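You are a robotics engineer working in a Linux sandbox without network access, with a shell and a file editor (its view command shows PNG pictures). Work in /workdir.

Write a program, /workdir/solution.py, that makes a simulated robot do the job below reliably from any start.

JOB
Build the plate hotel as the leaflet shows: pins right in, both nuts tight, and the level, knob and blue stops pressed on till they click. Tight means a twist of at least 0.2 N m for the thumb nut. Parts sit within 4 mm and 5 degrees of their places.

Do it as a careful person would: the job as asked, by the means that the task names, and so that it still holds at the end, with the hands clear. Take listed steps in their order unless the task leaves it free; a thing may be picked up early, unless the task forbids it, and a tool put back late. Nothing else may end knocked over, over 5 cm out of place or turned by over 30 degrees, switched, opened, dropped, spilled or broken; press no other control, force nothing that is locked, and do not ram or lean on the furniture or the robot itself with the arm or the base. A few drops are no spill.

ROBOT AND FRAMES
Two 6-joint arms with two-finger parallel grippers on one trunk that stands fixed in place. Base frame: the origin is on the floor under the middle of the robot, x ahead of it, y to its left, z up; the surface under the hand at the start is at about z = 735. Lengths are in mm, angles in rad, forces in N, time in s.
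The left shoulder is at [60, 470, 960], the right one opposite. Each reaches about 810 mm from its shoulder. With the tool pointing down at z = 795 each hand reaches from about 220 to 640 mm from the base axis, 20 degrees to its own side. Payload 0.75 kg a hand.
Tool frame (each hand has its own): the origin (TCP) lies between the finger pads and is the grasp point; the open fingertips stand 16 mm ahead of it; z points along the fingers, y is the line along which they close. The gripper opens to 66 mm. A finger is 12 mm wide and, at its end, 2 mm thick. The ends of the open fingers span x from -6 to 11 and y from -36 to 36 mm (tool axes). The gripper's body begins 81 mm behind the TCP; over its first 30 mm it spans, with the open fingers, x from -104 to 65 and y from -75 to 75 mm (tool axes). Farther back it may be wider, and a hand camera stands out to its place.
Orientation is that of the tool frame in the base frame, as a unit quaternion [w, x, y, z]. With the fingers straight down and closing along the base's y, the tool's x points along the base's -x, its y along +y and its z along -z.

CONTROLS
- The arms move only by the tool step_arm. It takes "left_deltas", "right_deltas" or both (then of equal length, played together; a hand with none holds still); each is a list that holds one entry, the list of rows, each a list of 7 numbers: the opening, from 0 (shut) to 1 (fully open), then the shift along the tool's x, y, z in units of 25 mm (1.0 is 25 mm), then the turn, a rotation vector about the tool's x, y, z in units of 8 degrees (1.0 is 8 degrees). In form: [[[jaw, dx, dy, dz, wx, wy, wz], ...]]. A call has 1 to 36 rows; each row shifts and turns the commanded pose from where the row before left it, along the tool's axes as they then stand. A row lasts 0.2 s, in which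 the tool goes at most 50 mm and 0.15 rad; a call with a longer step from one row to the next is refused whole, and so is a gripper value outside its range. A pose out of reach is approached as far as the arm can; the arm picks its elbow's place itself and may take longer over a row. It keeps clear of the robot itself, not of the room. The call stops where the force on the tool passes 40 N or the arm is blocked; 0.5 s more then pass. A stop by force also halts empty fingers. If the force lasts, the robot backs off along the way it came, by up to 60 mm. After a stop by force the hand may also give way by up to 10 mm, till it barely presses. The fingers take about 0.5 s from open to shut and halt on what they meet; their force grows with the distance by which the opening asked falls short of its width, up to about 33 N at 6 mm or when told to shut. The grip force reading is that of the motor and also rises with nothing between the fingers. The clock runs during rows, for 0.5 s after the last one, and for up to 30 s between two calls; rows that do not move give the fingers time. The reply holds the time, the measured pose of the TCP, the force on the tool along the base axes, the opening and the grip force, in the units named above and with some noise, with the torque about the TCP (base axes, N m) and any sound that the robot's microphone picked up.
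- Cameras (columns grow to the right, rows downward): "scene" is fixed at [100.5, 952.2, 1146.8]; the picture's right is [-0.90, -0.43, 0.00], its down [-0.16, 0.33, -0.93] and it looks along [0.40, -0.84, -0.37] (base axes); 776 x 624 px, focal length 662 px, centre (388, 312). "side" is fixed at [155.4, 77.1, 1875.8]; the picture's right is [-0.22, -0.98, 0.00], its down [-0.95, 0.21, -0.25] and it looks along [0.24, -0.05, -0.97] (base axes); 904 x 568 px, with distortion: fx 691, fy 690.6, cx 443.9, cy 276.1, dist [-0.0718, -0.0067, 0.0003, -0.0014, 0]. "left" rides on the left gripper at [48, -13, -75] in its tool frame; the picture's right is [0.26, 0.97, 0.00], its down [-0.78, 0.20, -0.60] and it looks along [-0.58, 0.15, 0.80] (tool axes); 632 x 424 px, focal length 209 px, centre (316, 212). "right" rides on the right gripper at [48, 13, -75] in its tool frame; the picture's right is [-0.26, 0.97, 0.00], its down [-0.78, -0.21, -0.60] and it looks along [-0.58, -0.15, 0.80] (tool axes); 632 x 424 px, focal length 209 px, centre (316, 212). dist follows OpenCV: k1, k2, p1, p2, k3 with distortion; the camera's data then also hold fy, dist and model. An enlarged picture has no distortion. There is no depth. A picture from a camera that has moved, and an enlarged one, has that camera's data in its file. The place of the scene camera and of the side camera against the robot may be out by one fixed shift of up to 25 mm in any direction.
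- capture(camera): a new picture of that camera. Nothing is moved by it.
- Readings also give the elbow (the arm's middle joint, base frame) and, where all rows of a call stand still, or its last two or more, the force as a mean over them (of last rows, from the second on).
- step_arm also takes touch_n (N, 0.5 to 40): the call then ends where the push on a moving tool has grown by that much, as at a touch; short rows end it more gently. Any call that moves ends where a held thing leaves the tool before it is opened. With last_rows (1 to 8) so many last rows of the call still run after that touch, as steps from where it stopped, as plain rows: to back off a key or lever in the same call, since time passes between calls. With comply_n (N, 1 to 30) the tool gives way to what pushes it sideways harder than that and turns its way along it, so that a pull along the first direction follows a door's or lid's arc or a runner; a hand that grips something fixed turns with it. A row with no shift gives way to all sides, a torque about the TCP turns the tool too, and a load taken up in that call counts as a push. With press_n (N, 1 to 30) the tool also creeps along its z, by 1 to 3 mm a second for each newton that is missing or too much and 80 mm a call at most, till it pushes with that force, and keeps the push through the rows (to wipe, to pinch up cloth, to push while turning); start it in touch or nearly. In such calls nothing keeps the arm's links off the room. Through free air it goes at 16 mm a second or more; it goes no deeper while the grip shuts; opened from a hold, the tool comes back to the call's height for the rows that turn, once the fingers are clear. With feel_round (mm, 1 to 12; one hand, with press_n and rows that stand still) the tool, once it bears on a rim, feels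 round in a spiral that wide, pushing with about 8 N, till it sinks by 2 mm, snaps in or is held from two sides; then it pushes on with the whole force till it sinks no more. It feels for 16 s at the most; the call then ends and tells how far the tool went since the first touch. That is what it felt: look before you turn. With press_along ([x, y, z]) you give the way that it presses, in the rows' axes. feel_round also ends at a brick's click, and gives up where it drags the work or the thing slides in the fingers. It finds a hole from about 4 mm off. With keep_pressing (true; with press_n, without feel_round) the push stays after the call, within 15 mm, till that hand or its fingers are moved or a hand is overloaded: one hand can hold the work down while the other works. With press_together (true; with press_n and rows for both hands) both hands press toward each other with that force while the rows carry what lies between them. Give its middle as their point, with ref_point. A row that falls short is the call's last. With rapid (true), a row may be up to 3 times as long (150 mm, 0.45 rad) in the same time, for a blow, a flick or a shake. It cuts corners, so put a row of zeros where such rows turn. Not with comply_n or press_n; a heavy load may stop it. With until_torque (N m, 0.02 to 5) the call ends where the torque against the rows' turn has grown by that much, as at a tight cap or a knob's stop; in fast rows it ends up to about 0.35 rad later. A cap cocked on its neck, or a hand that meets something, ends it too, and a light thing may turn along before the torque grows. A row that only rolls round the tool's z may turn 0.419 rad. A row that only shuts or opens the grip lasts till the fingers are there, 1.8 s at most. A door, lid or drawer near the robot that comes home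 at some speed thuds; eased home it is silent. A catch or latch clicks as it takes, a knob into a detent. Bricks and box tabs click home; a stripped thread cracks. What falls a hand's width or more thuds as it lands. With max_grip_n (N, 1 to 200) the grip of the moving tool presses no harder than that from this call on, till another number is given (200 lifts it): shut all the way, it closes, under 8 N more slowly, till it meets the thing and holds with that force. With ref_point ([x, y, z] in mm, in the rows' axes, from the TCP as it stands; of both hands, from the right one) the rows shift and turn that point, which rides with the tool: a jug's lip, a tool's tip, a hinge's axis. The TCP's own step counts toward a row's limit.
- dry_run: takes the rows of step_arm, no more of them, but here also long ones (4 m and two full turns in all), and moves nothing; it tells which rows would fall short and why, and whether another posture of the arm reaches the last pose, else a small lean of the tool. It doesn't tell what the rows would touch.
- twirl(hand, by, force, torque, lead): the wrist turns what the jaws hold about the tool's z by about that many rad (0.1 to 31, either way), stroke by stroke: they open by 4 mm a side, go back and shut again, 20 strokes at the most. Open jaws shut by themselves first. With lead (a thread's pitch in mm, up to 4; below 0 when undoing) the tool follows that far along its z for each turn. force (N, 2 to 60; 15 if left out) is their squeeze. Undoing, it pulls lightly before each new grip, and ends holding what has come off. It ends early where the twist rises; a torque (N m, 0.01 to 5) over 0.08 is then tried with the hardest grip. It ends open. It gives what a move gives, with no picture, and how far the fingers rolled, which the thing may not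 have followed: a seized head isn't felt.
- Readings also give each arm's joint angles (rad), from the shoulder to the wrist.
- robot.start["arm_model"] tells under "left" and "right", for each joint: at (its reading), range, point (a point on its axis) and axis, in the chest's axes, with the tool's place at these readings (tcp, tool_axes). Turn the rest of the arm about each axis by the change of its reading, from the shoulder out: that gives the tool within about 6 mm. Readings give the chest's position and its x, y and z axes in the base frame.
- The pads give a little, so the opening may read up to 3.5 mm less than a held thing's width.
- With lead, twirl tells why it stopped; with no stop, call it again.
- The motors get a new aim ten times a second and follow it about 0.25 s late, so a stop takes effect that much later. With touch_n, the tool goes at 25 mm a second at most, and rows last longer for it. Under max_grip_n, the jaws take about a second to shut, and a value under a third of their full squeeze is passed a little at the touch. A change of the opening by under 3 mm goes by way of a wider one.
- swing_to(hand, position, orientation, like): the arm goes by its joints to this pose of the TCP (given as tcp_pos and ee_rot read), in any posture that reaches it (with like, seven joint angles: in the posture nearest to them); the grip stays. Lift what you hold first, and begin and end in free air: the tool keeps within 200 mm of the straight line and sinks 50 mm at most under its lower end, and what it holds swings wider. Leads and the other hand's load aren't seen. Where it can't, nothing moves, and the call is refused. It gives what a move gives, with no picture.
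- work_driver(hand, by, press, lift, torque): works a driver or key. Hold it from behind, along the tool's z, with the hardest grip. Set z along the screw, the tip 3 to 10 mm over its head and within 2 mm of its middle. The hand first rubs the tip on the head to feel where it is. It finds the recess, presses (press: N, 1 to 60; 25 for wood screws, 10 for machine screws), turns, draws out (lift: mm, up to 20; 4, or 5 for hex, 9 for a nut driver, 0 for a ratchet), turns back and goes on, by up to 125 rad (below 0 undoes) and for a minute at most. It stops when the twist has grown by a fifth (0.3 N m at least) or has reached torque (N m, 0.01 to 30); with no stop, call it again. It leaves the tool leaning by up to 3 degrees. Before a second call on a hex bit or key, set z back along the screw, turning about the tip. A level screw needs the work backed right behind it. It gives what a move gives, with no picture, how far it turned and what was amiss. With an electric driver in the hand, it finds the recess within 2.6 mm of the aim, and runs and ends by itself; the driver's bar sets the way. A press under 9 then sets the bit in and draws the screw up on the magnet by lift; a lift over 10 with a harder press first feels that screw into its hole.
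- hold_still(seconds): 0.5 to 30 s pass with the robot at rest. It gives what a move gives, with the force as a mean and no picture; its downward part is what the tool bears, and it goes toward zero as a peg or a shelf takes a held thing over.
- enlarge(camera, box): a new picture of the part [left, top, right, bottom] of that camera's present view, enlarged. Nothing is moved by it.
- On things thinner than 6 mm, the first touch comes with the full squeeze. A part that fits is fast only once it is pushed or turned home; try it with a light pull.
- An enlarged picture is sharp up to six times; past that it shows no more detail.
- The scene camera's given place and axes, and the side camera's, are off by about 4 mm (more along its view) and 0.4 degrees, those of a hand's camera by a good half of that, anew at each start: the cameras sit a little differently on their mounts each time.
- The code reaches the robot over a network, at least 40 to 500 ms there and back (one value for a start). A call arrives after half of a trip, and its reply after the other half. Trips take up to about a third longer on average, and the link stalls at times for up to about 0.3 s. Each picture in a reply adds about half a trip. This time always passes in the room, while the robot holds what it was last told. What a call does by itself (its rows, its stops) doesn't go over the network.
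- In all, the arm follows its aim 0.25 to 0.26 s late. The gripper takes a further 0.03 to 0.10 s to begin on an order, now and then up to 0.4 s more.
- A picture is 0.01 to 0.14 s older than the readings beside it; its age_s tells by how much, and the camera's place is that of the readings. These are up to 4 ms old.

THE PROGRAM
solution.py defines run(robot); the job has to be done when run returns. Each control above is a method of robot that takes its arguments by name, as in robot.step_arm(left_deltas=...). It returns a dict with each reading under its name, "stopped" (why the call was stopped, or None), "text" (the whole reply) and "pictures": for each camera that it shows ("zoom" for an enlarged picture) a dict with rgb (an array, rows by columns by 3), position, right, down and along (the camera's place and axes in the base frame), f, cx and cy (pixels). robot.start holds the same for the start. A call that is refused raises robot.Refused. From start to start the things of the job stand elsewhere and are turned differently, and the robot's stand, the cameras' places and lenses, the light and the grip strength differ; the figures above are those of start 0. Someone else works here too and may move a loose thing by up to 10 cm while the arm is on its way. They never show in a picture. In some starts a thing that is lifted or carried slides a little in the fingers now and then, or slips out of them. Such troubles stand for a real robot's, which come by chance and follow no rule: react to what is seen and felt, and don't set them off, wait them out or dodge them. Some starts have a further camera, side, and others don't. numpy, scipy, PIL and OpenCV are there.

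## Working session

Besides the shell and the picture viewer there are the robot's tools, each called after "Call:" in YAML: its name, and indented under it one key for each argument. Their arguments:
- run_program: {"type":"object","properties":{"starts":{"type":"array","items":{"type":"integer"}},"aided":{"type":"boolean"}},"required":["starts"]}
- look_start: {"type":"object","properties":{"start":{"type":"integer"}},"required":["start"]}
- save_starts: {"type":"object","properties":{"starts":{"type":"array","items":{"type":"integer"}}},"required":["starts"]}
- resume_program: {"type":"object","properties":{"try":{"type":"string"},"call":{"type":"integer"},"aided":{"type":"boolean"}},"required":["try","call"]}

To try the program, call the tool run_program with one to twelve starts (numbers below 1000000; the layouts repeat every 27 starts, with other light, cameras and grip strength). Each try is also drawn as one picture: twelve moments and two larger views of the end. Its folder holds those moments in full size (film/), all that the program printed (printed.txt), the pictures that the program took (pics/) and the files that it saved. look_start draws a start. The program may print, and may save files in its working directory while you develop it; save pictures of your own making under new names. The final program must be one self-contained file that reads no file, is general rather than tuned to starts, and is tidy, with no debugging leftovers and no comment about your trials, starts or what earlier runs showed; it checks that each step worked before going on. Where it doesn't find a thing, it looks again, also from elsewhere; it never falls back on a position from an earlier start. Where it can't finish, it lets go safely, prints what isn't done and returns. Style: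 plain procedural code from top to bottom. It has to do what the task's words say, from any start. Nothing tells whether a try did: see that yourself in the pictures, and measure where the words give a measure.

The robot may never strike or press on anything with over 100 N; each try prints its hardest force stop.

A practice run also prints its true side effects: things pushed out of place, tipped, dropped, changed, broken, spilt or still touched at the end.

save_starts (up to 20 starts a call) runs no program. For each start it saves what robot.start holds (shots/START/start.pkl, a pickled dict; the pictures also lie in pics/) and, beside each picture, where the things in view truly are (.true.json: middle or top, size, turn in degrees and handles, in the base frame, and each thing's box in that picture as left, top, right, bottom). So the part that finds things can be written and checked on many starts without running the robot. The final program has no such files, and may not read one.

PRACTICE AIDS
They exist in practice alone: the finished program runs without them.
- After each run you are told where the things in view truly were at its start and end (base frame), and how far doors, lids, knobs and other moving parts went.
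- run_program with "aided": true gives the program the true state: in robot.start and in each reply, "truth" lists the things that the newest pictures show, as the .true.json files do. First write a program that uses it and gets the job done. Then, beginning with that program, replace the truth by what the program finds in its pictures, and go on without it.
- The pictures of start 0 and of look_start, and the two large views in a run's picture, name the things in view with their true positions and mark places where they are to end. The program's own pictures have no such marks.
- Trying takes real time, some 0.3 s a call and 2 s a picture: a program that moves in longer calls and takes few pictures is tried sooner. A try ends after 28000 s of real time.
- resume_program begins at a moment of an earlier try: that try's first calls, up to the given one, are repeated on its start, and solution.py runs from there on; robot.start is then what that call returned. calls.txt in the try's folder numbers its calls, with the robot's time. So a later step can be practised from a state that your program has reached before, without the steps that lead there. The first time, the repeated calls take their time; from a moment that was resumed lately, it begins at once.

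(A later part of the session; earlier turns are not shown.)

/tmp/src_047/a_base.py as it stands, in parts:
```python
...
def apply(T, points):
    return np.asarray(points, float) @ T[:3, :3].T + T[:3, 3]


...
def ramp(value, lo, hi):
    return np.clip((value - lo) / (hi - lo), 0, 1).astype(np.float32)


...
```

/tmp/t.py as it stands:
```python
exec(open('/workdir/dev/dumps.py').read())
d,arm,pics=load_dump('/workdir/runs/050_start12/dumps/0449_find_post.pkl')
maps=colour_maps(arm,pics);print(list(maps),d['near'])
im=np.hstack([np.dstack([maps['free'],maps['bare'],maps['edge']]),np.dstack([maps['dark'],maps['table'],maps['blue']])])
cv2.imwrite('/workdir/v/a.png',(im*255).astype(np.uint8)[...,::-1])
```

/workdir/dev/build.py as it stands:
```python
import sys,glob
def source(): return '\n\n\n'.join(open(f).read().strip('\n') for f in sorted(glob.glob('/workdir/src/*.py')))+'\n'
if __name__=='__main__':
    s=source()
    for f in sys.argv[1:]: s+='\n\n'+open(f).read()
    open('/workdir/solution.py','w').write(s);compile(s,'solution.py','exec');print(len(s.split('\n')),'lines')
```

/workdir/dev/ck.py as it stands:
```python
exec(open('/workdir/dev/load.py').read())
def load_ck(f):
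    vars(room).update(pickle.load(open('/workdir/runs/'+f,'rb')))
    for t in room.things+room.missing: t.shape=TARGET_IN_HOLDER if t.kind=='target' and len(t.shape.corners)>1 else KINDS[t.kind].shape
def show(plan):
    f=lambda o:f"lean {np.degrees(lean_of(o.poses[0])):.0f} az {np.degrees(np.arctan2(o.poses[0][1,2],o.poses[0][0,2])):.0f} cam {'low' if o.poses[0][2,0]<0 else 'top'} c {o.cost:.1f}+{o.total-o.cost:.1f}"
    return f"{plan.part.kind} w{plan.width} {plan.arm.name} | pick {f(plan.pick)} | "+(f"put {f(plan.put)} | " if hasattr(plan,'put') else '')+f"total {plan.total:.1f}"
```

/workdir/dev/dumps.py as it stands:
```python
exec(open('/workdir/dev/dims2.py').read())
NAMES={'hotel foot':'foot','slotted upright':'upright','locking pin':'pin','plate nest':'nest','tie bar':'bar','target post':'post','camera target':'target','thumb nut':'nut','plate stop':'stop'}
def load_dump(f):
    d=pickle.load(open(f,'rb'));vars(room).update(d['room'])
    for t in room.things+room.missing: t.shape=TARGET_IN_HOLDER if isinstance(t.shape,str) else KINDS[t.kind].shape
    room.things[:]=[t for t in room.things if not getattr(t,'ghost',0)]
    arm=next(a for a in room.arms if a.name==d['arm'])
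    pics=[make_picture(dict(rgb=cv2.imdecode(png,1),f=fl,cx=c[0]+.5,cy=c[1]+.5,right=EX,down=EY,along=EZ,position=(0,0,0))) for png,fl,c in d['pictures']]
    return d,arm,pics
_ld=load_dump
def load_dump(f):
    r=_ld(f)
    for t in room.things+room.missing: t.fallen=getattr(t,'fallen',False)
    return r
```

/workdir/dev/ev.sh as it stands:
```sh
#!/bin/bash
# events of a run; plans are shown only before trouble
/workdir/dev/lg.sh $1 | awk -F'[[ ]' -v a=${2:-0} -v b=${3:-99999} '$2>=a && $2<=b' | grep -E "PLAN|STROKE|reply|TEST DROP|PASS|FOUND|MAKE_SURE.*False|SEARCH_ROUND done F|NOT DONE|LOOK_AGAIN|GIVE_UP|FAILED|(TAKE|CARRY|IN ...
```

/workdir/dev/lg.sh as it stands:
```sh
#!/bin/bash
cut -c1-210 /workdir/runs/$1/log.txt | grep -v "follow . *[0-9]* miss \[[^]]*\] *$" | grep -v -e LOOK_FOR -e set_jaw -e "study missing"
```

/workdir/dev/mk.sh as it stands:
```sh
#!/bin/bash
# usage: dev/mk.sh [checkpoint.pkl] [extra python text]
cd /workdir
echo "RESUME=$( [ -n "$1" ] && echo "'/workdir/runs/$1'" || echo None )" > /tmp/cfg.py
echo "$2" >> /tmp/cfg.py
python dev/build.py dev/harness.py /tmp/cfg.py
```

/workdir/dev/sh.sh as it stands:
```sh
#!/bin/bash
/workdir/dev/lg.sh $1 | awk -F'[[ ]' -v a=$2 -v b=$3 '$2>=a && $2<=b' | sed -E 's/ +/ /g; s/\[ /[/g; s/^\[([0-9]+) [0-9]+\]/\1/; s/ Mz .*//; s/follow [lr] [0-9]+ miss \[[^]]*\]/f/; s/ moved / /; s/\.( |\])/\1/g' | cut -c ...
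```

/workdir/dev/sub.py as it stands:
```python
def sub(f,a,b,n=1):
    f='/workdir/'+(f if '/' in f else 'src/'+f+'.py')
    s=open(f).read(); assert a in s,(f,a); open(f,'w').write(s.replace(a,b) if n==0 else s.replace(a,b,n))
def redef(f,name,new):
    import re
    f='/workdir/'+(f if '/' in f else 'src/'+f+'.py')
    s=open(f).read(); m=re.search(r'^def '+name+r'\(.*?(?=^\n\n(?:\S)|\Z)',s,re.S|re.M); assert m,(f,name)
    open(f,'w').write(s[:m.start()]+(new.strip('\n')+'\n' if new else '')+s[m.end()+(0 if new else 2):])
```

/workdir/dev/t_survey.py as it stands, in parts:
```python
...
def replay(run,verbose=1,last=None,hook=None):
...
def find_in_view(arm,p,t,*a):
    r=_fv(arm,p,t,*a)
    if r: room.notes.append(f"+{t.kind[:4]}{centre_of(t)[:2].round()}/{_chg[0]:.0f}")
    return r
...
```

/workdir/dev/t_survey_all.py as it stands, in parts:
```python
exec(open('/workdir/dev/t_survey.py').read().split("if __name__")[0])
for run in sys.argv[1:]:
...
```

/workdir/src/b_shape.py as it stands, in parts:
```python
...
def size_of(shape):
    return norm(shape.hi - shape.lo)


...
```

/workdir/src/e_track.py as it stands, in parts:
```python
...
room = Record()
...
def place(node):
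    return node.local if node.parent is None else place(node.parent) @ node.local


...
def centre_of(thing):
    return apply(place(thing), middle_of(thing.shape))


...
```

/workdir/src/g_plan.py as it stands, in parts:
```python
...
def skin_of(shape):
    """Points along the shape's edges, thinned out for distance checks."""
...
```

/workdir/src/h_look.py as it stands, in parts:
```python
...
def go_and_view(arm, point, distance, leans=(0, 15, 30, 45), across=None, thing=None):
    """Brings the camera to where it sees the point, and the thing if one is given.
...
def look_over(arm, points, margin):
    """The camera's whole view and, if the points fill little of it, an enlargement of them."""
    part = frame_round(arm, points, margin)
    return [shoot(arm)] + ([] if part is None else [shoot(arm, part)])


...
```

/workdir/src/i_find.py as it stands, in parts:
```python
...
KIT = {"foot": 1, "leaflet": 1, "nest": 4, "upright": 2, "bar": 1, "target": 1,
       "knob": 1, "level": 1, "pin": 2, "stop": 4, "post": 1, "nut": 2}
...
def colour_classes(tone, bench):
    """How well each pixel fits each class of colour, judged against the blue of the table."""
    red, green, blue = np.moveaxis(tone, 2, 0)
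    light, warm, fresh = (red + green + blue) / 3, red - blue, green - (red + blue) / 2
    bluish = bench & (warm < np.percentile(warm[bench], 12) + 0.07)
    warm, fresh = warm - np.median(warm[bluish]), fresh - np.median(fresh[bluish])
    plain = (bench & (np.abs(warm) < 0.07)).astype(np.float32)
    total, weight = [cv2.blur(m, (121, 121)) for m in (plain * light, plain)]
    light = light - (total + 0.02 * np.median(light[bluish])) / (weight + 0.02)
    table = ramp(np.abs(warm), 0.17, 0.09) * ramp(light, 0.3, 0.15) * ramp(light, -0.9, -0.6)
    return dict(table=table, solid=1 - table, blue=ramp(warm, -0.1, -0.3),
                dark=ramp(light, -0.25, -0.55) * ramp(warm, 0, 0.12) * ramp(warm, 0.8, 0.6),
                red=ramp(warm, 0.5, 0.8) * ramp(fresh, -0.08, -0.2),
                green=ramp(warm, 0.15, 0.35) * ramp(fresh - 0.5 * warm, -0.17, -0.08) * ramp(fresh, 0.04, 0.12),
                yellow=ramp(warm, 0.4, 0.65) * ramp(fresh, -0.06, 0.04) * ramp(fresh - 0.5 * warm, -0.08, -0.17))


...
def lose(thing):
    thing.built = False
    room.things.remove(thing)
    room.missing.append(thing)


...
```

View /workdir/v/a.png

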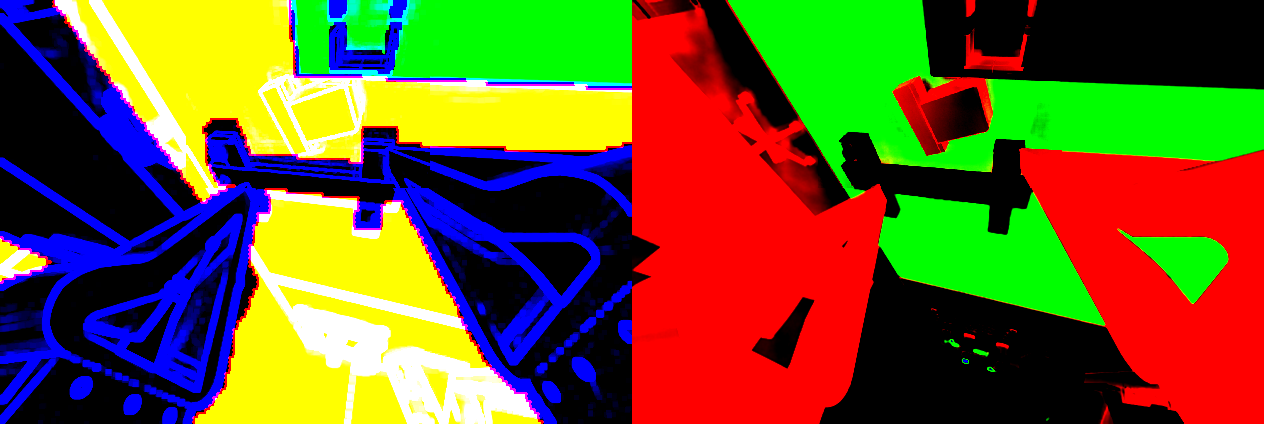

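```bash
cd /workdir; cat dev/t_survey.py; cat > /tmp/e.py <<'EOF'
exec(open('/workdir/dev/sub.py').read())
sub('i_find','''    light = light - (total + 0.02 * np.median(light[bluish])) / (weight + 0.02)
    table = ramp(np.abs(warm), 0.17, 0.09) * ramp(light, 0.3, 0.15) * ramp(light, -0.9, -0.6)
    return dict(table=table, solid=1 - table, blue=ramp(warm, -0.1, -0.3),
                dark=ramp(light, -0.25, -0.55) * ramp(warm, 0, 0.12) * ramp(warm, 0.8, 0.6),
''','''    usual = np.median(light[bluish])
    local = (total + 0.02 * usual) / (weight + 0.02)
    table = ramp(np.abs(warm), 0.17, 0.09) * ramp(light - local, 0.3, 0.15) * ramp(light - local, -0.9, -0.6)
    return dict(table=table, solid=1 - table, blue=ramp(warm, -0.1, -0.3),
                dark=ramp(light - np.maximum(local, usual), -0.25, -0.55) * ramp(warm, 0, 0.12) * ramp(warm, 0.8, 0.6),
''')
EOF
python /tmp/e.py; python dev/t_fall2.py post '050_start12' 2>&1 | cut -c1-170 | head -30; python /tmp/t.py
```

```text
"""Replays the survey of a run from its pictures: python dev/t_survey.py run [verbose] [last call]"""
exec(open('/workdir/dev/ck.py').read())
import re
def rawp(f):
    j=json.load(open(f[:-4]+'.json'));j=j.get('camera',j) if isinstance(j.get('camera'),dict) else j
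    return dict(j,rgb=cv2.imread(f)[...,::-1])
def pic_files(run):
    D=f'/workdir/runs/{run}/'
    calls=[int(l.split()[0]) for l in open(D+'calls.txt') if l.split()[3] in('capture','enlarge')]
    files=sorted((f for f in glob.glob(D+'pics/*.png') if not os.path.basename(f).startswith('000')),key=lambda f:int(os.path.basename(f).split('_')[0]))
    return dict(zip(calls,files))
def replay(run,verbose=1,last=None,hook=None):
    D=f'/workdir/runs/{run}/';log=open(D+'log.txt').read().split('\n')
    end=int(next(re.match(r'\[(\d+)',l)[1] for l in log if 'SURVEY' in l))
    ck=pickle.load(open(sorted(glob.glob(D+'ck_*.pkl'),key=lambda f:int(re.findall(r'ck_(\d+)',f)[0]))[0],'rb'))
    start=dict(pictures={n:rawp(D+f'pics/000_{n}.png') for n in('left','right')})
    for a in ck['arms']:
        fake=Record(side=a.side,parent=Record(parent=None,local=np.eye(4)),tool=Record(local=np.eye(4)),offsets=np.zeros(6))
        T=make_picture(start['pictures'][a.name]).pose@inv(a.mount);q=joints_for(fake,T)
        start[a.name+'_joint angles']=np.insert(q,2,0);start[a.name+'_tcp_pos']=T[:3,3]
    set_up(Record(start=start));unseen=add_thing('unseen',None,np.eye(4))
    cal=lambda a:f"off {np.degrees(a.offsets).round(1)} cam {(twist_of(inv(a.mount)@a.camera.local)*[1,1,1,57,57,57]).round(1)}"
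    if verbose:
        for a in room.arms: print(a.name,'f',round(a.lens.f,1),cal(a))
    name=None;files=pic_files(run)
    for l in log:
        m=re.match(r'\[(\d+) \d+\]\s+(follow (.)|study)',l)
        if not m: continue
        n=int(m[1])
        if n>(last or end): break
        if m[3]: name=m[3];continue
        arm=room.arms[name=='r'];pics=[make_picture(rawp(files[k])) for k in(n-1,n)]
        fake=Record(side=arm.side,parent=Record(parent=None,local=np.eye(4)),tool=Record(local=np.eye(4)),offsets=np.zeros(6))
        lo,hi=LOWEST.copy(),HIGHEST.copy();LOWEST[:]-=.3;HIGHEST[:]+=.3
        q=joints_for(fake,pics[0].pose@inv(arm.mount));LOWEST[:],HIGHEST[:]=lo,hi
        o=other_arm(arm);set_joints(o,np.array([-0.25,-0.6,1.9,0,1.3,0]));set_joints(arm,q)
        globals()['shoot_clear_half']=lambda a:pics
        room.call=n;room.notes=[]
        study(arm)
        if hook: hook(arm,pics,n)
        if verbose: print(n,name,cal(arm),'\n     ',' '.join(room.notes))
_ft=fit_thing;_last=[None]
def fit_thing(*a,**k):
    _last[0]=_ft(*a,**k);return _last[0]
_ob=observe
def observe(arm,p,t,*a):
    r=_ob(arm,p,t,*a);f=_last[0];r=None if f.count<12 else f.match>=0.65 and f.surprise<=40
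    if r is not None: room.notes.append(f"{t.kind[:4]}{'' if r else '!'}:{f.match:.2f}/{f.count}/{f.surprise:.0f}")
    return r
_fv=find_in_view;_co=correct;_chg=[0]
def correct(H,S,change,cov):
    _chg[0]=change@inv(S)@change;_co(H,S,change,cov)
def find_in_view(arm,p,t,*a):
    r=_fv(arm,p,t,*a)
    if r: room.notes.append(f"+{t.kind[:4]}{centre_of(t)[:2].round()}/{_chg[0]:.0f}")
    return r
if __name__=='__main__' and len(sys.argv)>1 and sys.argv[0].endswith('t_survey.py'):
    replay(sys.argv[1],1,int(sys.argv[2]) if len(sys.argv)>2 else None)
12:446  r320    2s FOUND [ 365 -221  746.] up [ 0  1 -0.] h -1 err [ 1 -3 -1.] tilt 90
12:449  r61    4s FOUND [ 365 -221  746.] up [-0  1  0.] h -1 err [ 1 -3 -1.] tilt 90
12:452  r320    3s FOUND [ 364 -221  745.] up [ 0  1 -0.] h -3 err [ 0 -3 -2.] tilt 90
12:455  r320    4s FOUND [ 367 -222  745.] up [0 1 0.] h -3 err [ 3 -4 -2.] tilt 90
12:458  r61    4s FOUND [ 365 -221  747.] up [-0  1  0.] h -1 err [ 1 -3 -0.] tilt 90
12:464  r750    4s -- [([364.0, -218.0, 747.0], 90, np.float64(1.0))]
12:467  r750    1s -- [([364.0, -218.0, 747.0], 90, np.float64(0.5))]
12:470  r750    5s FOUND [ 364 -220  746.] up [ 0  1 -0.] h -1 err [ 0 -2 -1.] tilt 90
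12:473  r61    4s FOUND [ 365 -221  747.] up [-0  1  0.] h -1 err [ 1 -3 -0.] tilt 90
12:495  r750    5s FOUND [189 109 754.] up [1  0.1 0.3] h -5 err [-175  327    7.] tilt 90
12:508  r750    3s FOUND [ 363 -221  740.] up [0  1  0.1] h -9 err [-1 -3 -7.] tilt 90
12:511  r750    4s FOUND [ 364 -220  747.] up [ 0  1 -0.] h -1 err [-0 -2 -0.] tilt 90
12:514  r61    4s FOUND [ 365 -220  747.] up [-0  1  0.] h -0 err [ 1 -2  0.] tilt 90
12:523  r750    4s -- [([364.0, -218.0, 747.0], 90, np.float64(1.0))]
12:526  r750    2s FOUND [ 366 -227  755.] up [1  0.2 0 ] h -7 err [ 2 -9  8.] tilt 90
12:530  r750    4s FOUND [ 364 -220  746.] up [-0  1 -0.] h -1 err [ 0 -2 -1.] tilt 90
['free', 'table', 'solid', 'blue', 'dark', 'red', 'green', 'yellow', 'edge', 'bare'] (np.float64(364.86567884292936), np.float64(-220.9646554527629), np.float64(61.14073407220634))
```

View /workdir/v/a.png

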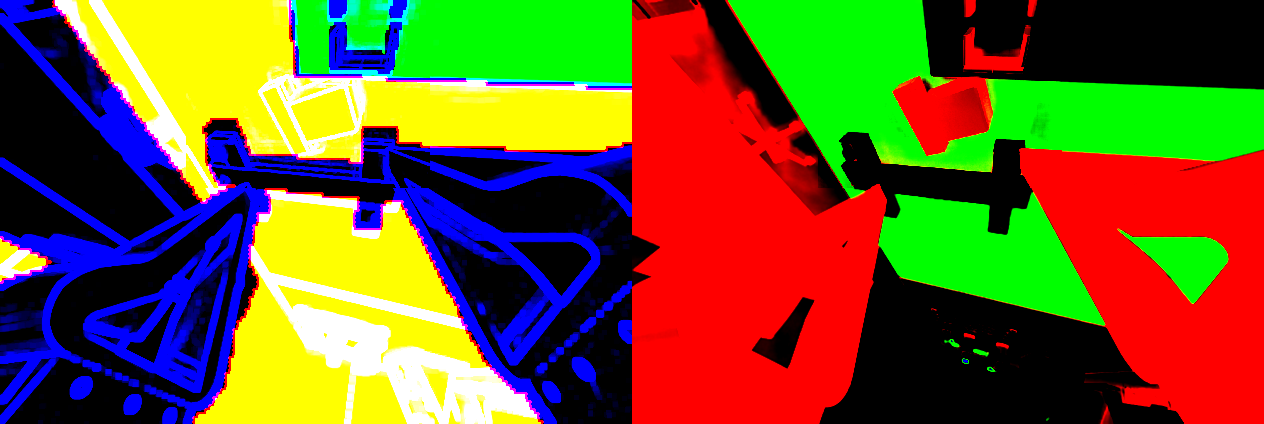

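```bash
cd /workdir; cat > /tmp/e.py <<'EOF'
exec(open('/workdir/dev/sub.py').read())
redef('i_find','make_sure','''
def make_sure(arm, thing):
    """Finds a fallen thing anew from close by. False if it was a mistake, or is out of sight and off the bench."""
    middle, size = centre_of(thing), size_of(thing.shape)
    if thing.fallen and any(go_and_view(arm, middle, distance + 0.7 * size, (30, 45, 60), thing=thing)
                            for distance in (110, 200)):
        pictures = look_over(arm, apply(place(thing), skin_of(thing.shape)), 15 + size / 6)
        lose(thing)
        find_in_view(arm, pictures, thing, (*middle[:2], 20 + size / 2))
    elif thing.fallen and norm(np.clip(middle[:2], *room.bench) - middle[:2]) > 60:
        lose(thing)
    return thing in room.things
''')
EOF
python /tmp/e.py; cat > dev/t_surv2.py <<'EOF'
exec(open('/workdir/dev/t_survey.py').read())
for run in sys.argv[1:]:
    t0=time.time();replay(run,0)
    ck=pickle.load(open(sorted(glob.glob(f'/workdir/runs/{run}/ck_*.pkl'),key=lambda f:int(re.findall(r'ck_(\d+)',f)[0]))[0],'rb'))
    ref=[(t.kind,t.local[:2,3]) for t in ck['things'] if t.kind in KIT and t.parent is None]
    bad=[(t.kind,t.local[:2,3].round()) for t in room.things if t.kind in KIT and min([norm(p-t.local[:2,3]) for k,p in ref if k==t.kind]+[99])>(8 if t.kind!='leaflet' else 25)]
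    print(run,'missing',[t.kind for t in room.missing],'differs',bad,round(time.time()-t0),flush=True)
EOF
(python dev/t_surv2.py 047_start{126,127,128,129,130,131,132} > /tmp/o1 2>&1 &  python dev/t_surv2.py 046_start{118,119,120,121,122,123,124} > /tmp/o2 2>&1; wait); cat /tmp/o1 /tmp/o2
```

```text
047_start126 missing [] differs [] 41
047_start127 missing [] differs [] 37
047_start128 missing [] differs [] 36
047_start129 missing [] differs [] 40
047_start130 missing [] differs [] 37
047_start131 missing [] differs [] 37
047_start132 missing [] differs [] 34
046_start118 missing [] differs [] 51
046_start119 missing ['pin'] differs [] 47
046_start120 missing [] differs [] 34
046_start121 missing [] differs [] 41
046_start122 missing [] differs [] 43
046_start123 missing [] differs [] 50
046_start124 missing [] differs [] 42
```

```bash
cd /workdir; grep -E "study missing|SURVEY|LOOK_FOR" runs/046_start119/log.txt | head -16 | cut -c1-150; bash dev/mk.sh "" "OVERLAYS=False"; cp -r src /tmp/src_051
```

```text
[4 6]   study missing ['foot', 'nest', 'nest', 'nest', 'bar', 'target', 'pin', 'pin', 'stop', 'nut']
[7 25]   study missing ['foot', 'nest', 'nest', 'target', 'pin', 'stop', 'nut']
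[10 37]   study missing ['foot', 'nest', 'nest', 'target', 'pin', 'nut']
[13 48]   study missing ['nest', 'nest', 'target', 'pin', 'nut']
[16 59]   study missing ['nest', 'nest', 'target', 'pin', 'nut']
[20 71]   study missing ['nest', 'nest', 'pin', 'nut']
[23 80]   study missing ['nut']
[26 85]   study missing []
[29 90]   study missing []
[32 96]   study missing []
[32 96]   LOOK_FOR True
[32 96]  SURVEY None
[32 96]  LOOK_FOR True
[55 131]  LOOK_FOR True
[78 163]  LOOK_FOR True
[102 201]  LOOK_FOR True
2734 lines
```

Call:
run_program:
  starts: [134,135,136,137,138,139,140,141]

```text
start 134: the program ran to its end; ended at 1631 s after 977 calls; force stops 0; side effects: none; picture: runs/051_start134/film.png
truly, at the start (base frame, mm): hotel foot middle [405.0, 20.0, 762.0], turned -90.0 degrees; slotted upright middle [433.0, 352.0, 747.0], turned -5.0 degrees; locking pin middle [258.0, 156.0, 743.0], turned -85.0 degrees; plate nest middle [289.0, 268.0, 755.0], turned -94.0 degrees; plate nest middle [296.0, 433.0, 755.0], turned 158.0 degrees; slotted upright middle [442.0, -284.0, 747.0], turned 179.0 degrees; locking pin middle [236.0, -138.0, 743.0], turned -91.0 degrees; plate nest middle [294.0, -223.0, 755.0], turned -89.0 degrees; plate nest middle [314.0, -417.0, 755.0], turned 151.0 degrees; tie bar middle [240.0, 29.0, 746.0], turned -80.0 degrees; target post middle [649.0, -223.0, 764.0], turned -104.0 degrees; camera target middle [519.0, -337.0, 771.0], turned -15.0 degrees; thumb nut middle [545.0, 262.0, 744.0], turned 74.0 degrees; plate stop middle [555.0, 185.0, 744.0], turned -5.0 degrees; plate stop middle [517.0, 322.0, 744.0], turned -92.0 degrees; thumb nut middle [578.0, -97.0, 744.0], turned -138.0 degrees
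truly, at the end (base frame, mm): hotel foot middle [405.0, 20.0, 762.0], turned -90.0 degrees; slotted upright middle [474.0, 80.0, 853.0], turned -90.0 degrees; locking pin middle [465.0, 80.0, 768.0], turned -91.0 degrees; plate nest middle [385.0, 79.0, 886.0], turned -90.0 degrees; plate nest middle [387.0, 79.0, 816.0], turned -90.0 degrees; slotted upright middle [474.0, -40.0, 853.0], turned -90.0 degrees; locking pin middle [465.0, -39.0, 768.0], turned -92.0 degrees; plate nest middle [386.0, -40.0, 886.0], turned -90.0 degrees; plate nest middle [387.0, -39.0, 816.0], turned -90.0 degrees; tie bar middle [476.0, 20.0, 945.0], turned -90.0 degrees; target post middle [649.0, -223.0, 764.0], turned -104.0 degrees; camera target middle [519.0, -337.0, 771.0], turned -15.0 degrees; thumb nut middle [477.0, 80.0, 953.0], turned -73.0 degrees; plate stop middle [661.0, 46.0, 744.0], turned 33.0 degrees; plate stop middle [312.0, 79.0, 833.0], turned 27.0 degrees; thumb nut middle [477.0, -40.0, 953.0], turned 171.0 degrees
Not done: upper stops and the steps after it.
calls 977 t 1630 built 15

start 135: the program ran to its end; ended at 1842 s after 1198 calls; force stops 0; side effects: none; picture: runs/051_start135/film.png
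truly, at the start (base frame, mm): hotel foot middle [496.0, 23.0, 762.0], turned 0.0 degrees; slotted upright middle [485.0, 379.0, 747.0], turned 0.0 degrees; locking pin middle [395.0, 165.0, 743.0], turned -81.0 degrees; plate nest middle [350.0, 304.0, 755.0], turned 76.0 degrees; plate nest middle [342.0, 467.0, 755.0], turned -63.0 degrees; slotted upright middle [488.0, -219.0, 747.0], turned -177.0 degrees; locking pin middle [255.0, -59.0, 743.0], turned -90.0 degrees; plate nest middle [319.0, -156.0, 755.0], turned -83.0 degrees; plate nest middle [365.0, -389.0, 755.0], turned -15.0 degrees; tie bar middle [266.0, 68.0, 746.0], turned -113.0 degrees; target post middle [609.0, -380.0, 764.0], turned -157.0 degrees; camera target middle [675.0, -259.0, 771.0], turned -3.0 degrees; thumb nut middle [627.0, 176.0, 744.0], turned 24.0 degrees; plate stop middle [621.0, 338.0, 744.0], turned -179.0 degrees; plate stop middle [645.0, 428.0, 744.0], turned -71.0 degrees; thumb nut middle [588.0, -141.0, 744.0], turned 70.0 degrees
truly, at the end (base frame, mm): hotel foot middle [436.0, -30.0, 762.0], turned -91.0 degrees; slotted upright middle [506.0, 28.0, 853.0], turned -91.0 degrees; locking pin middle [497.0, 28.0, 768.0], turned -91.0 degrees; plate nest middle [419.0, 30.0, 816.0], turned -91.0 degrees; plate nest middle [418.0, 30.0, 886.0], turned -91.0 degrees; slotted upright middle [504.0, -92.0, 853.0], turned -92.0 degrees; locking pin middle [494.0, -91.0, 768.0], turned -93.0 degrees; plate nest middle [415.0, -90.0, 886.0], turned -92.0 degrees; plate nest middle [416.0, -89.0, 816.0], turned -92.0 degrees; tie bar middle [507.0, -33.0, 945.0], turned -91.0 degrees; target post middle [373.0, -167.0, 778.0], turned -92.0 degrees; camera target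 middle [373.0, -167.0, 823.0], turned 88.0 degrees; thumb nut middle [509.0, 27.0, 953.0], turned -8.0 degrees; plate stop middle [344.0, 32.0, 833.0], turned 31.0 degrees; plate stop middle [343.0, 32.0, 903.0], turned 70.0 degrees; thumb nut middle [507.0, -92.0, 953.0], turned 27.0 degrees
calls 1198 t 1842 built 19

start 136: the simulator could not run this start; take another

start 137: the program ran to its end; ended at 1763 s after 1103 calls; force stops 0; side effects: none; picture: runs/051_start137/film.png
truly, at the start (base frame, mm): hotel foot middle [405.0, -80.0, 762.0], turned -90.0 degrees; slotted upright middle [456.0, 214.0, 747.0], turned 8.0 degrees; locking pin middle [224.0, 45.0, 743.0], turned -104.0 degrees; plate nest middle [293.0, 202.0, 755.0], turned -72.0 degrees; plate nest middle [296.0, 378.0, 755.0], turned 104.0 degrees; slotted upright middle [428.0, -373.0, 747.0], turned 180.0 degrees; locking pin middle [248.0, -231.0, 743.0], turned -90.0 degrees; plate nest middle [282.0, -325.0, 755.0], turned -82.0 degrees; plate nest middle [286.0, -483.0, 755.0], turned -61.0 degrees; tie bar middle [222.0, -91.0, 746.0], turned -110.0 degrees; target post middle [489.0, -574.0, 764.0], turned -27.0 degrees; camera target middle [517.0, -513.0, 771.0], turned 12.0 degrees; thumb nut middle [600.0, -59.0, 744.0], turned -81.0 degrees; plate stop middle [600.0, 217.0, 744.0], turned -34.0 degrees; plate stop middle [532.0, 196.0, 744.0], turned -17.0 degrees; thumb nut middle [545.0, -297.0, 744.0], turned 114.0 degrees
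truly, at the end (base frame, mm): hotel foot middle [405.0, -80.0, 762.0], turned -90.0 degrees; slotted upright middle [474.0, -20.0, 853.0], turned -90.0 degrees; locking pin middle [465.0, -21.0, 768.0], turned -88.0 degrees; plate nest middle [385.0, -20.0, 886.0], turned -90.0 degrees; plate nest middle [387.0, -21.0, 816.0], turned -90.0 degrees; slotted upright middle [474.0, -140.0, 853.0], turned -90.0 degrees; locking pin middle [465.0, -139.0, 768.0], turned -92.0 degrees; plate nest middle [385.0, -140.0, 886.0], turned -90.0 degrees; plate nest middle [387.0, -140.0, 816.0], turned -90.0 degrees; tie bar middle [477.0, -80.0, 945.0], turned -89.0 degrees; target post middle [345.0, -218.0, 778.0], turned 90.0 degrees; camera target middle [346.0, -218.0, 823.0], turned 90.0 degrees; thumb nut middle [477.0, -20.0, 953.0], turned 114.0 degrees; plate stop middle [310.0, -20.0, 903.0], turned -139.0 degrees; plate stop middle [312.0, -21.0, 833.0], turned -17.0 degrees; thumb nut middle [477.0, -140.0, 953.0], turned 101.0 degrees
calls 1103 t 1763 built 19

start 138: the simulator could not run this start; take another

start 139: the program ran to its end; ended at 1890 s after 1129 calls; force stops 1, the hardest at 40 N; side effects: none; picture: runs/051_start139/film.png
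truly, at the start (base frame, mm): hotel foot middle [455.0, -30.0, 762.0], turned -90.0 degrees; slotted upright middle [481.0, 298.0, 747.0], turned -10.0 degrees; locking pin middle [305.0, 153.0, 743.0], turned -110.0 degrees; plate nest middle [324.0, 245.0, 755.0], turned -97.0 degrees; plate nest middle [325.0, 445.0, 755.0], turned -62.0 degrees; slotted upright middle [485.0, -339.0, 747.0], turned 180.0 degrees; locking pin middle [292.0, -170.0, 743.0], turned -80.0 degrees; plate nest middle [338.0, -276.0, 755.0], turned -99.0 degrees; plate nest middle [343.0, -453.0, 755.0], turned 77.0 degrees; tie bar middle [270.0, -44.0, 746.0], turned -71.0 degrees; target post middle [649.0, -155.0, 764.0], turned 139.0 degrees; camera target middle [669.0, -485.0, 771.0], turned -30.0 degrees; thumb nut middle [605.0, 167.0, 744.0], turned -45.0 degrees; plate stop middle [550.0, 256.0, 744.0], turned -95.0 degrees; plate stop middle [560.0, 206.0, 744.0], turned 173.0 degrees; thumb nut middle [680.0, -249.0, 744.0], turned 10.0 degrees
truly, at the end (base frame, mm): hotel foot middle [455.0, -30.0, 762.0], turned -90.0 degrees; slotted upright middle [524.0, 29.0, 853.0], turned -90.0 degrees; locking pin middle [514.0, 29.0, 768.0], turned -88.0 degrees; plate nest middle [435.0, 29.0, 886.0], turned -90.0 degrees; plate nest middle [437.0, 30.0, 816.0], turned -90.0 degrees; slotted upright middle [524.0, -90.0, 853.0], turned -90.0 degrees; locking pin middle [514.0, -90.0, 768.0], turned -92.0 degrees; plate nest middle [435.0, -90.0, 886.0], turned -90.0 degrees; plate nest middle [437.0, -90.0, 816.0], turned -90.0 degrees; tie bar middle [526.0, -30.0, 945.0], turned -90.0 degrees; target post middle [395.0, -168.0, 778.0], turned -91.0 degrees; camera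 target middle [395.0, -168.0, 823.0], turned 89.0 degrees; thumb nut middle [527.0, 29.0, 953.0], turned -71.0 degrees; plate stop middle [362.0, 30.0, 833.0], turned -79.0 degrees; plate stop middle [360.0, 29.0, 903.0], turned 130.0 degrees; thumb nut middle [527.0, -90.0, 953.0], turned 11.0 degrees
calls 1129 t 1890 built 19

start 140: the simulator could not run this start; take another

start 141: the program ran to its end; ended at 1704 s after 966 calls; force stops 0; side effects: none; picture: runs/051_start141/film.png
truly, at the start (base frame, mm): hotel foot middle [405.0, 20.0, 762.0], turned -90.0 degrees; slotted upright middle [445.0, 347.0, 747.0], turned -6.0 degrees; locking pin middle [252.0, 143.0, 743.0], turned -85.0 degrees; plate nest middle [306.0, 257.0, 755.0], turned -95.0 degrees; plate nest middle [276.0, 403.0, 755.0], turned 93.0 degrees; slotted upright middle [463.0, -281.0, 747.0], turned -177.0 degrees; locking pin middle [253.0, -146.0, 743.0], turned -90.0 degrees; plate nest middle [306.0, -223.0, 755.0], turned -88.0 degrees; plate nest middle [255.0, -404.0, 755.0], turned -4.0 degrees; tie bar middle [220.0, 12.0, 746.0], turned 106.0 degrees; target post middle [561.0, -517.0, 764.0], turned 87.0 degrees; camera target middle [594.0, -431.0, 771.0], turned -37.0 degrees; thumb nut middle [545.0, 196.0, 744.0], turned -82.0 degrees; plate stop middle [526.0, 252.0, 744.0], turned -103.0 degrees; plate stop middle [529.0, 327.0, 744.0], turned -173.0 degrees; thumb nut middle [612.0, -80.0, 744.0], turned -40.0 degrees
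truly, at the end (base frame, mm): hotel foot middle [405.0, 20.0, 762.0], turned -90.0 degrees; slotted upright middle [474.0, 80.0, 853.0], turned -90.0 degrees; locking pin middle [465.0, 80.0, 768.0], turned -91.0 degrees; plate nest middle [386.0, 80.0, 886.0], turned -90.0 degrees; plate nest middle [387.0, 80.0, 816.0], turned -90.0 degrees; slotted upright middle [474.0, -40.0, 853.0], turned -90.0 degrees; locking pin middle [464.0, -40.0, 768.0], turned -91.0 degrees; plate nest middle [387.0, -39.0, 816.0], turned -90.0 degrees; plate nest middle [386.0, -40.0, 886.0], turned -90.0 degrees; tie bar middle [477.0, 21.0, 945.0], turned 91.0 degrees; target post middle [345.0, -117.0, 778.0], turned 90.0 degrees; camera target middle [346.0, -117.0, 823.0], turned -90.0 degrees; thumb nut middle [477.0, 80.0, 953.0], turned -110.0 degrees; plate stop middle [312.0, 80.0, 833.0], turned -82.0 degrees; plate stop middle [311.0, 80.0, 903.0], turned -146.0 degrees; thumb nut middle [477.0, -40.0, 953.0], turned -83.0 degrees
calls 966 t 1704 built 19
```

```bash
cd /workdir; bash dev/ev.sh 051_start134 | cut -c1-200 | tail -40; echo; echo == 139; bash dev/ev.sh 051_start139 | cut -c1-200 | tail -30
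```

```text
  ok 32:upri 64:upri 96:pin@ 116:pin@
158 PLAN pin@[208 -138] right -> [430 -467 743] t 1.0
     177 LOOK_AGAIN None
     177 TAKE False
177 PLAN pin@[207 -138] right -> [303 -310 743] t 2.0
     195 LOOK_AGAIN None
     195 TAKE False
195 PLAN pin@[207 -137] right -> [643 -385 743] t 1.9
     213 LOOK_AGAIN None
     213 TAKE False
213 PLAN pin@[207 -135] right -> [429 -412 743] t 2.2
     231 LOOK_AGAIN None
     231 TAKE False
231 PLAN pin@[206 -137] right -> [450 -351 743] t 2.3
     249 LOOK_AGAIN None
     249 TAKE False
249 PLAN pin@[204 -133] right -> [448 -360 743] t 1.9
     255 LOOK_AGAIN None
     255 TAKE False
  ok 255:pin@ 275:pin@ 307:bar@ 330:bar@ 361:nut@ 414:left 502:nut@ 532:righ 639:knob 699:nest 729:nest 759:stop 790:stop 819:nest 840:nest 869:nest 893:nest
923 PLAN stop@[559 182] left -> [314 78 894] t 0.8
     935 reply ['heard: thud', 'stopped in row 25 (left hand): the held thing left the tool']
     935 travel FAILED
     935 CARRY False
     943 FOUND stop [664 41 744] up [1 -0 0] yaw 2
     946 FOUND stop [665 41 743] up [1 -0 -0] yaw -79
     946 GIVE_UP None
  ok 946:None 946:stop 976:None
976 PLAN None
     976 PASS begins
     976 PASS_OVER False
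     977 CHECKPOINT 977 end
  ok

== 139
  ok 32:upri 66:upri 96:pin@ 117:pin@ 147:pin@ 170:pin@ 199:bar@ 230:nut@ 259:righ 357:nut@ 398:left 530:knob 603:nest
634 PLAN nest@[327 445] left -> [435 26 799] t 1.8
     643 FOUND nest [363 484 755] up [-0 -0 1] yaw -64
     643 LOOK_AGAIN None
     643 TAKE False
643 PLAN nest@[363 484] left -> [435 27 799] t 1.5
     746 PUSH_HOME False
765 PLAN stop@[550 254] left -> [360 29 826] t 0.7
     766 reply ['stopped in row 3 (left hand): the force on the tool passed its limit at 40 N (the readings']
     766 travel FAILED
     766 TAKE False
  ok 766:stop 797:stop 829:nest
860 PLAN nest@[323 245] left -> [437 27 868] t 1.6
     908 PUSH_HOME False
     908 glide FAILED
     908 glide FAILED
     910 INSERT False
     922 GIVE_UP None
  ok 922:nest 950:stop 981:stop 1013:post 1034:post 1066:leve
1094 PLAN target@[665 -490] right -> [393 -170 793] t 0.1
     1129 CHECKPOINT 1129 end
  ok
```

```bash
cd /workdir; bash dev/sh.sh 051_start134 158 196 | cut -c1-210 | head -60; echo ....; bash dev/sh.sh 051_start134 249 275 | cut -c1-210 | head -40
```

```text
158 see pin True [-0.2 -0 -1.8] 1.8 n 76 0.89/85/12 0.92/90/12 0.97/89/2
158 PLAN pin@[208 -138] right -> [430 -467 743] | pick lean 15 az 178 cam low c 0.1+0.9 | put lean 15 az 108 cam low c 0.0+0.0 | total 1.0 0
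162 see pin True [-0.9 -0.3 -1.7] 0.3 n 108 0.66/89/8 0.66/88/7 0.66/88/7
165 GRASP True
168 see pin False [-0 0 0] 0.0 n 72 0.56/68/11 0.54/69/4 0.56/70/1
171 see pin False [0 -0 0] 0.0 n 72 0.57/69/10 0.54/69/4 0.55/70/1
177 see pin True [1.8 0.1 -1 ] 0.4 n 114 0.66/86/6 0.66/86/5 0.61/86/5
177 LOOK_AGAIN None
177 TAKE False
177 PLAN pin@[207 -138] right -> [303 -310 743] | pick lean 23 az 179 cam top c 0.3+1.4 | put lean 23 az -147 cam top c 0.0+0.3 | total 2.0 
180 see pin True [0.4 0 -0.1] 0.3 n 113 0.67/84/2 0.67/83/2 0.67/84/2
183 GRASP True
186 see pin False [-0 -0 0] 0.0 n 90 0.57/67/4 0.57/67/1 0.57/68/0
189 see pin False [-0 0 0] 0.0 n 90 0.57/67/4 0.57/67/1 0.57/67/0
195 see pin True [0.1 0.6 -0.4] 0.3 n 114 0.66/87/2 0.67/88/2 0.66/87/2
195 LOOK_AGAIN None
195 TAKE False
195 PLAN pin@[207 -137] right -> [643 -385 743] | pick lean 15 az 180 cam low c 0.3+1.6 | put lean 15 az 46 cam low c 0.0+0.0 | total 1.9 0.
....
249 see pin True [0.3 1.1 -0.9] 0.4 n 101 0.61/86/4 0.61/86/4 0.62/87/3
249 LOOK_AGAIN None
249 TAKE False
249 PLAN pin@[204 -133] right -> [448 -360 743] | pick lean 38 az -180 cam low c 0.6+1.2 | put lean 38 az 77 cam low c 0.1+0.0 | total 1.9 0
252 see pin True [-0.8 -0.1 1.1] 0.6 n 100 0.69/84/5 0.69/84/3 0.69/83/2
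255 see pin True [-0.1 0.3 0.1] 0.2 n 101 0.80/103/1 0.80/103/1 0.80/103/1
255 LOOK_AGAIN None
255 GRASP False
255 TAKE False
255 PLAN pin@[233 -134] right -> [421 -412 743] | pick lean 15 az -178 cam low c 0.1+2.5 | put lean 15 az -54 cam low c 0.1+0.0 | total 2.6 
258 see pin True [-0.4 -0.1 -0.4] 0.1 n 118 0.86/109/1 0.86/109/1 0.86/109/1
261 GRASP True
264 see pin True [0 0.4 1.8] 0.7 n 90 0.97/101/13 0.94/100/5 0.96/101/1
264 TAKE True
265 f off [-1.8 -0.9 27.6] rot [0 0.5 0 ] w 17.1 F [0 -0 0]
265 CARRY True
267 see pin True [-0.1 0.1 0.1] 0.3 n 90 0.94/97/1 0.94/97/0 0.93/97/0
268 f off [-0.1 -0 4.9] rot [0.2 0.1 -0.1] w 17.1 F [1 1 2]
269 f off [-0.1 0 3.2] rot [-0.2 0.2 -0.2] w 17.1 F [-1 -1 1]
270 shove None w 17.1 off [1.1 -1 1.3] rot [-0.3 -0.2 0.4] w 17.1 F [-5 -1 13]
271 relax None w 17.1 off [2.5 -1.7 1.4] rot [-0.5 -0.7 0.1] w 17.1 F [1 0 -1]
275 see pin True [0.8 -0.5 0.3] 0.3 n 118 0.94/115/1 0.94/115/1 0.93/115/1
275 PLAN pin@[424 -413] right -> [468 -43 769] | pick lean 37 az 126 cam top c 0.3+0.0 | put lean 38 az -1 cam top c 0.1+0.9 | total 1.5 0.0
```

```bash
cd /workdir; bash dev/sh.sh 051_start139 725 770 | cut -c1-230 | head -70; echo ....; bash dev/sh.sh 051_start139 860 923 | cut -c1-230 | head -90
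```

```text
725 f off [1.1 0.5 23.3] rot [-0.3 -0 0.1] w 29.5 F [-7 7 -1]
726 f off [0.1 0.6 21.7] rot [0.1 -0.1 -0.1] w 29.5 F [6 -8 -3]
727 shove None w 29.5 off [0 0.5 19.4] rot [0 -0.3 0.1] w 29.5 F [-0 -1 -2]
728 relax None w 29.5 off [-0.1 0.5 19.5] rot [0.1 -0.2 0.1] w 29.5 F [1 -1 -2]
730 see nest True [-0 0 -0] 0.0 n 346 0.84/264/1 0.84/265/0 0.84/265/0
730 see upright True [0.1 -0.1 -0.1] 0.0 n 70 0.91/50/0 0.90/50/1 0.90/50/0
731 f off [-2 -0.7 31.9] rot [0 -0.1 0.2] w 29.5 F [2 -2 -4]
733 see nest True [0 -0 -0] 0.1 n 332 0.90/266/1 0.90/267/0 0.90/267/0
733 see upright True [-0.2 0 -0 ] 0.1 n 72 0.92/56/1 0.90/55/0 0.90/55/0
734 f off [-0.7 0.7 30.1] rot [0.3 -0 -0.1] w 29.5 F [-5 5 -1]
735 f off [-0.3 -0.6 26.9] rot [0 -0.1 -0 ] w 29.5 F [1 -1 0]
736 f off [-1.7 -1.6 24.1] rot [-0.2 0.3 -0 ] w 29.5 F [-2 3 0]
737 f off [-1.1 -1.4 23.1] rot [-0.2 0.1 0 ] w 29.5 F [-0 2 0]
738 f off [-1.1 -1.4 22.7] rot [-0.2 0.1 0 ] w 29.5 F [-3 4 -1]
739 shove None w 29.5 off [-0.3 0.4 17.2] rot [0.4 -0.1 0.2] w 29.5 F [-2 2 -3]
741 see nest True [-0 0 0] 0.1 n 346 0.79/253/0 0.79/252/0 0.80/255/0
741 see upright True [0.1 -0.2 0.1] 0.0 n 72 0.89/51/0 0.90/51/0 0.90/52/0
742 shove None w 29.6 off [0.6 -2.8 1.7] rot [-0 0.1 0.3] w 29.6 F [-8 9 1]
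743 press None w 29.5 off [0.5 -3.2 1.9] rot [-0.3 0.3 0.3] w 29.5 F [-0 1 1]
744 relax None w 29.6 off [-0.1 -3.1 3 ] rot [-0.3 0.4 0.5] w 29.6 F [-1 2 -3]
746 see nest True [4 0.3 -7 ] 15.3 n 348 0.32/109/2 0.83/233/21 0.56/161/8
746 see upright True [0.6 0.1 -0.2] 0.1 n 54 0.80/40/1 0.78/40/1 0.75/39/0
746 PUSH_HOME False
747 f off [1.8 0.4 34.2] rot [0.3 -0.1 0 ] w 29.6 F [-8 8 -2]
749 see nest True [-0 0 0.3] 0.3 n 308 0.85/229/2 0.86/228/0 0.85/219/0
749 see upright True [-0.2 0.3 -0.3] 0.1 n 77 0.78/47/1 0.75/47/0 0.78/47/0
750 f off [-0.5 0.3 28.3] rot [-0.2 0 -0.4] w 29.6 F [7 -10 -2]
751 f off [-1.4 0.5 24.2] rot [-0 0.1 -0.2] w 29.6 F [-6 5 -2]
752 f off [-0.8 0.4 24.2] rot [-0.4 -0.1 0 ] w 29.6 F [-2 1 -0]
753 f off [-0.4 0.5 24.1] rot [-0.1 -0.2 0.2] w 29.6 F [6 -9 -1]
754 shove None w 29.6 off [0.6 0.9 17.3] rot [0.1 -0.1 -0.3] w 29.6 F [-3 1 -3]
756 see nest True [-0 0 0.1] 0.1 n 310 0.81/219/0 0.81/219/0 0.82/215/0
756 see upright True [0.5 -0 0.8] 0.3 n 73 0.77/46/10 0.79/48/1 0.78/48/0
757 shove None w 29.3 off [0.4 0.3 1.1] rot [-0 -0 0.1] w 29.3 F [-3 2 -1]
758 press None w 29.3 off [0.3 0.2 0.9] rot [-0 0.1 0 ] w 29.3 F [-1 -1 2]
759 relax None w 29.3 off [0.2 0.2 0.9] rot [-0 0.1 0 ] w 29.3 F [-6 5 -3]
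761 see nest True [-0 -0 -0.2] 0.3 n 316 0.83/224/2 0.84/227/0 0.84/227/0
761 see upright True [-0.1 -0 0.2] 0.1 n 80 0.79/49/1 0.79/49/0 0.80/50/0
761 PUSH_HOME True
761 INSERT True
765 see nest True [-0.9 0.9 -2.1] 1.8 n 311 0.87/290/15 0.88/291/5 0.88/290/1
765 PLAN stop@[550 254] left -> [360 29 826] | pick lean 0 az -62 cam top c 0.0+0.0 | put lean 2 az -59 cam low c 0.0+0.4 | total 0.7 1.4s
766 reply ['stopped in row 3 (left hand): the force on the tool passed its limit at 40 N (the readings']
766 follow l STOPPED 44 miss [-95.1 -216.4 27.2] 
766 travel FAILED
766 GRASP False
766 TAKE False
766 PLAN stop@[550 254] left -> [360 29 826] | pick lean 0 az -62 cam low c 0.0+0.0 | put lean 2 az -59 cam low c 0.0+0.4 | total 0.7 1.4s
769 see stop True [-1.5 -0.5 -0.5] 4.0 n 56 1.00/40/1 1.00/39/1 1.00/40/0
....
860 see nest True [-0 0.1 -0.1] 0.7 n 411 0.87/332/3 0.87/333/5 0.89/334/2
860 PLAN nest@[323 245] left -> [437 27 868] | pick lean 22 az -7 cam top c 0.8+0.2 | put lean 23 az 0 cam top c 0.0+0.0 | total 1.6 0.1s
865 see nest True [-0.1 -1.5 1 ] 0.2 n 351 0.88/348/3 0.88/348/2 0.88/349/2
869 GRASP True
871 see nest True [0.2 -0 0.8] 0.4 n 334 0.85/274/4 0.86/275/1 0.86/278/0
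871 TAKE True
872 f off [0.8 -27.7 31.7] rot [0.2 -0.1 -0.3] w 29.4 F [-4 7 -2]
872 CARRY True
874 see nest True [0.1 0 0.1] 0.2 n 335 0.84/264/1 0.84/264/0 0.83/263/0
874 see upright True [-2.3 0.4 -1.5] 0.2 n 76 0.86/59/6 0.86/60/3 0.86/60/1
875 f off [0.2 -0.2 32.4] rot [-0.3 0.2 -0.1] w 29.4 F [-3 3 -2]
877 see nest True [0 0 0] 0.1 n 322 0.88/266/1 0.89/266/0 0.89/266/0
877 see upright True [-0.3 0.2 -0 ] 0.0 n 17 0.76/10/1 0.76/10/0 0.76/10/0
878 f off [1 0.3 26.9] rot [-0.1 -0.3 0.1] w 29.4 F [6 -9 -1]
879 f off [-0.5 0.3 25.5] rot [0.1 0 0 ] w 29.4 F [6 -7 -2]
880 shove None w 29.4 off [1 -0.2 18.5] rot [0.2 -0.3 0.4] w 29.4 F [-1 1 1]
882 see nest True [0.2 -0.1 -1.1] 2.0 n 336 0.83/253/42 0.88/261/2 0.88/261/0
882 see upright True [0.4 -0.3 0.1] 0.2 n 53 0.87/37/1 0.91/38/1 0.89/38/0
883 f off [-0.1 -0.2 32.7] rot [0.2 0.1 0 ] w 29.6 F [-5 7 -2]
885 see nest True [0 -0 0.1] 0.2 n 322 0.87/256/1 0.87/257/0 0.88/258/0
885 see upright True [-0.3 0.2 -0 ] 0.0 n 19 0.74/11/1 0.74/11/0 0.74/11/0
886 f off [1.6 0.4 30.3] rot [0.1 -0.3 0 ] w 29.6 F [-0 -0 -0]
887 f off [-0.8 0.1 25.3] rot [-0.2 0 0.1] w 29.6 F [1 -2 1]
888 f off [-1.2 0.2 24.1] rot [-0.1 0.2 -0 ] w 29.6 F [2 -0 1]
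889 f off [-0.2 -0.8 21.2] rot [0.1 0.4 -0.1] w 29.6 F [-3 6 -2]
890 shove None w 29.6 off [0 0 17.6] rot [-0.1 -0.1 0.1] w 29.6 F [-2 2 -2]
892 see nest True [0 -0 -0.2] 0.3 n 335 0.85/264/1 0.86/265/0 0.86/265/0
892 see upright True [-0.1 0 -1.6] 0.1 n 50 0.82/32/7 0.81/31/7 0.83/32/3
893 f off [0.6 -0.5 33.5] rot [-0.1 -0 -0.1] w 29.6 F [1 -2 -5]
895 see nest True [0 -0 -0] 0.2 n 321 0.88/262/1 0.90/266/0 0.90/266/0
895 see upright True [-0.1 -0.1 -0 ] 0.0 n 19 0.79/11/0 0.76/10/0 0.76/10/0
896 f off [1.6 0.2 31 ] rot [0 -0.4 0.1] w 29.6 F [1 -0 1]
897 f off [1.6 0.2 30.7] rot [-0 -0.3 -0 ] w 29.6 F [1 -3 -1]
898 f off [-1.6 0.5 22.1] rot [0 0.2 -0 ] w 29.6 F [5 -10 -0]
899 f off [-0.8 0 21.6] rot [0 0.1 -0.1] w 29.6 F [-5 8 -2]
900 f off [-0.6 0 21.6] rot [0 0.1 -0.1] w 29.6 F [-4 6 -3]
901 shove None w 29.6 off [0.2 0.2 16.8] rot [-0.1 -0.1 0.3] w 29.6 F [2 -4 -1]
903 see nest True [0 0 -0] 0.0 n 335 0.84/257/0 0.84/257/0 0.84/258/0
903 see upright True [-0 0.1 -0.5] 0.1 n 54 0.81/35/1 0.86/34/1 0.83/35/0
904 shove None w 29.6 off [0.6 -0.9 4.9] rot [0.4 -0 0.1] w 29.6 F [-3 1 8]
905 press None w 29.6 off [0.2 -3.4 4.5] rot [-0 0.4 0 ] w 29.6 F [-3 4 3]
906 relax None w 29.6 off [0.1 -3.5 4.7] rot [-0.2 0.3 -0 ] w 29.6 F [-2 2 -1]
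908 see nest True [2.7 0.1 -5.1] 12.4 n 334 0.36/123/3 0.77/203/14 0.85/235/1
908 see upright True [-0 -0.1 1.2] 0.2 n 52 0.79/38/0 0.81/40/1 0.77/39/0
908 PUSH_HOME False
908 glide FAILED
908 glide FAILED
909 f off [0.2 2 40.5] rot [11.8 0.6 -0.1] w 29.6 F [-0 -1 -5]
910 f off [0.7 -20.6 43.8] rot [12.4 0.4 -0.1] w 29.6 F [6 -8 -1]
910 INSERT False
911 CARRY True
913 see nest True [0 0.1 3 ] 5.5 n 326 0.49/164/14 0.90/262/3 0.90/260/0
917 shove None w 29.6 
918 relax None w 29.6 
922 see nest True [-0.2 0.1 1 ] 0.1 n 391 0.94/341/1 0.94/341/1 0.93/340/1
922 GIVE_UP None
922 PLAN nest@[322 209] left -> [435 28 867] | pick lean 22 az 4 cam top c 0.3+0.1 | put lean 23 az -0 cam top c 0.0+0.8 | total 1.8 0.1s
```

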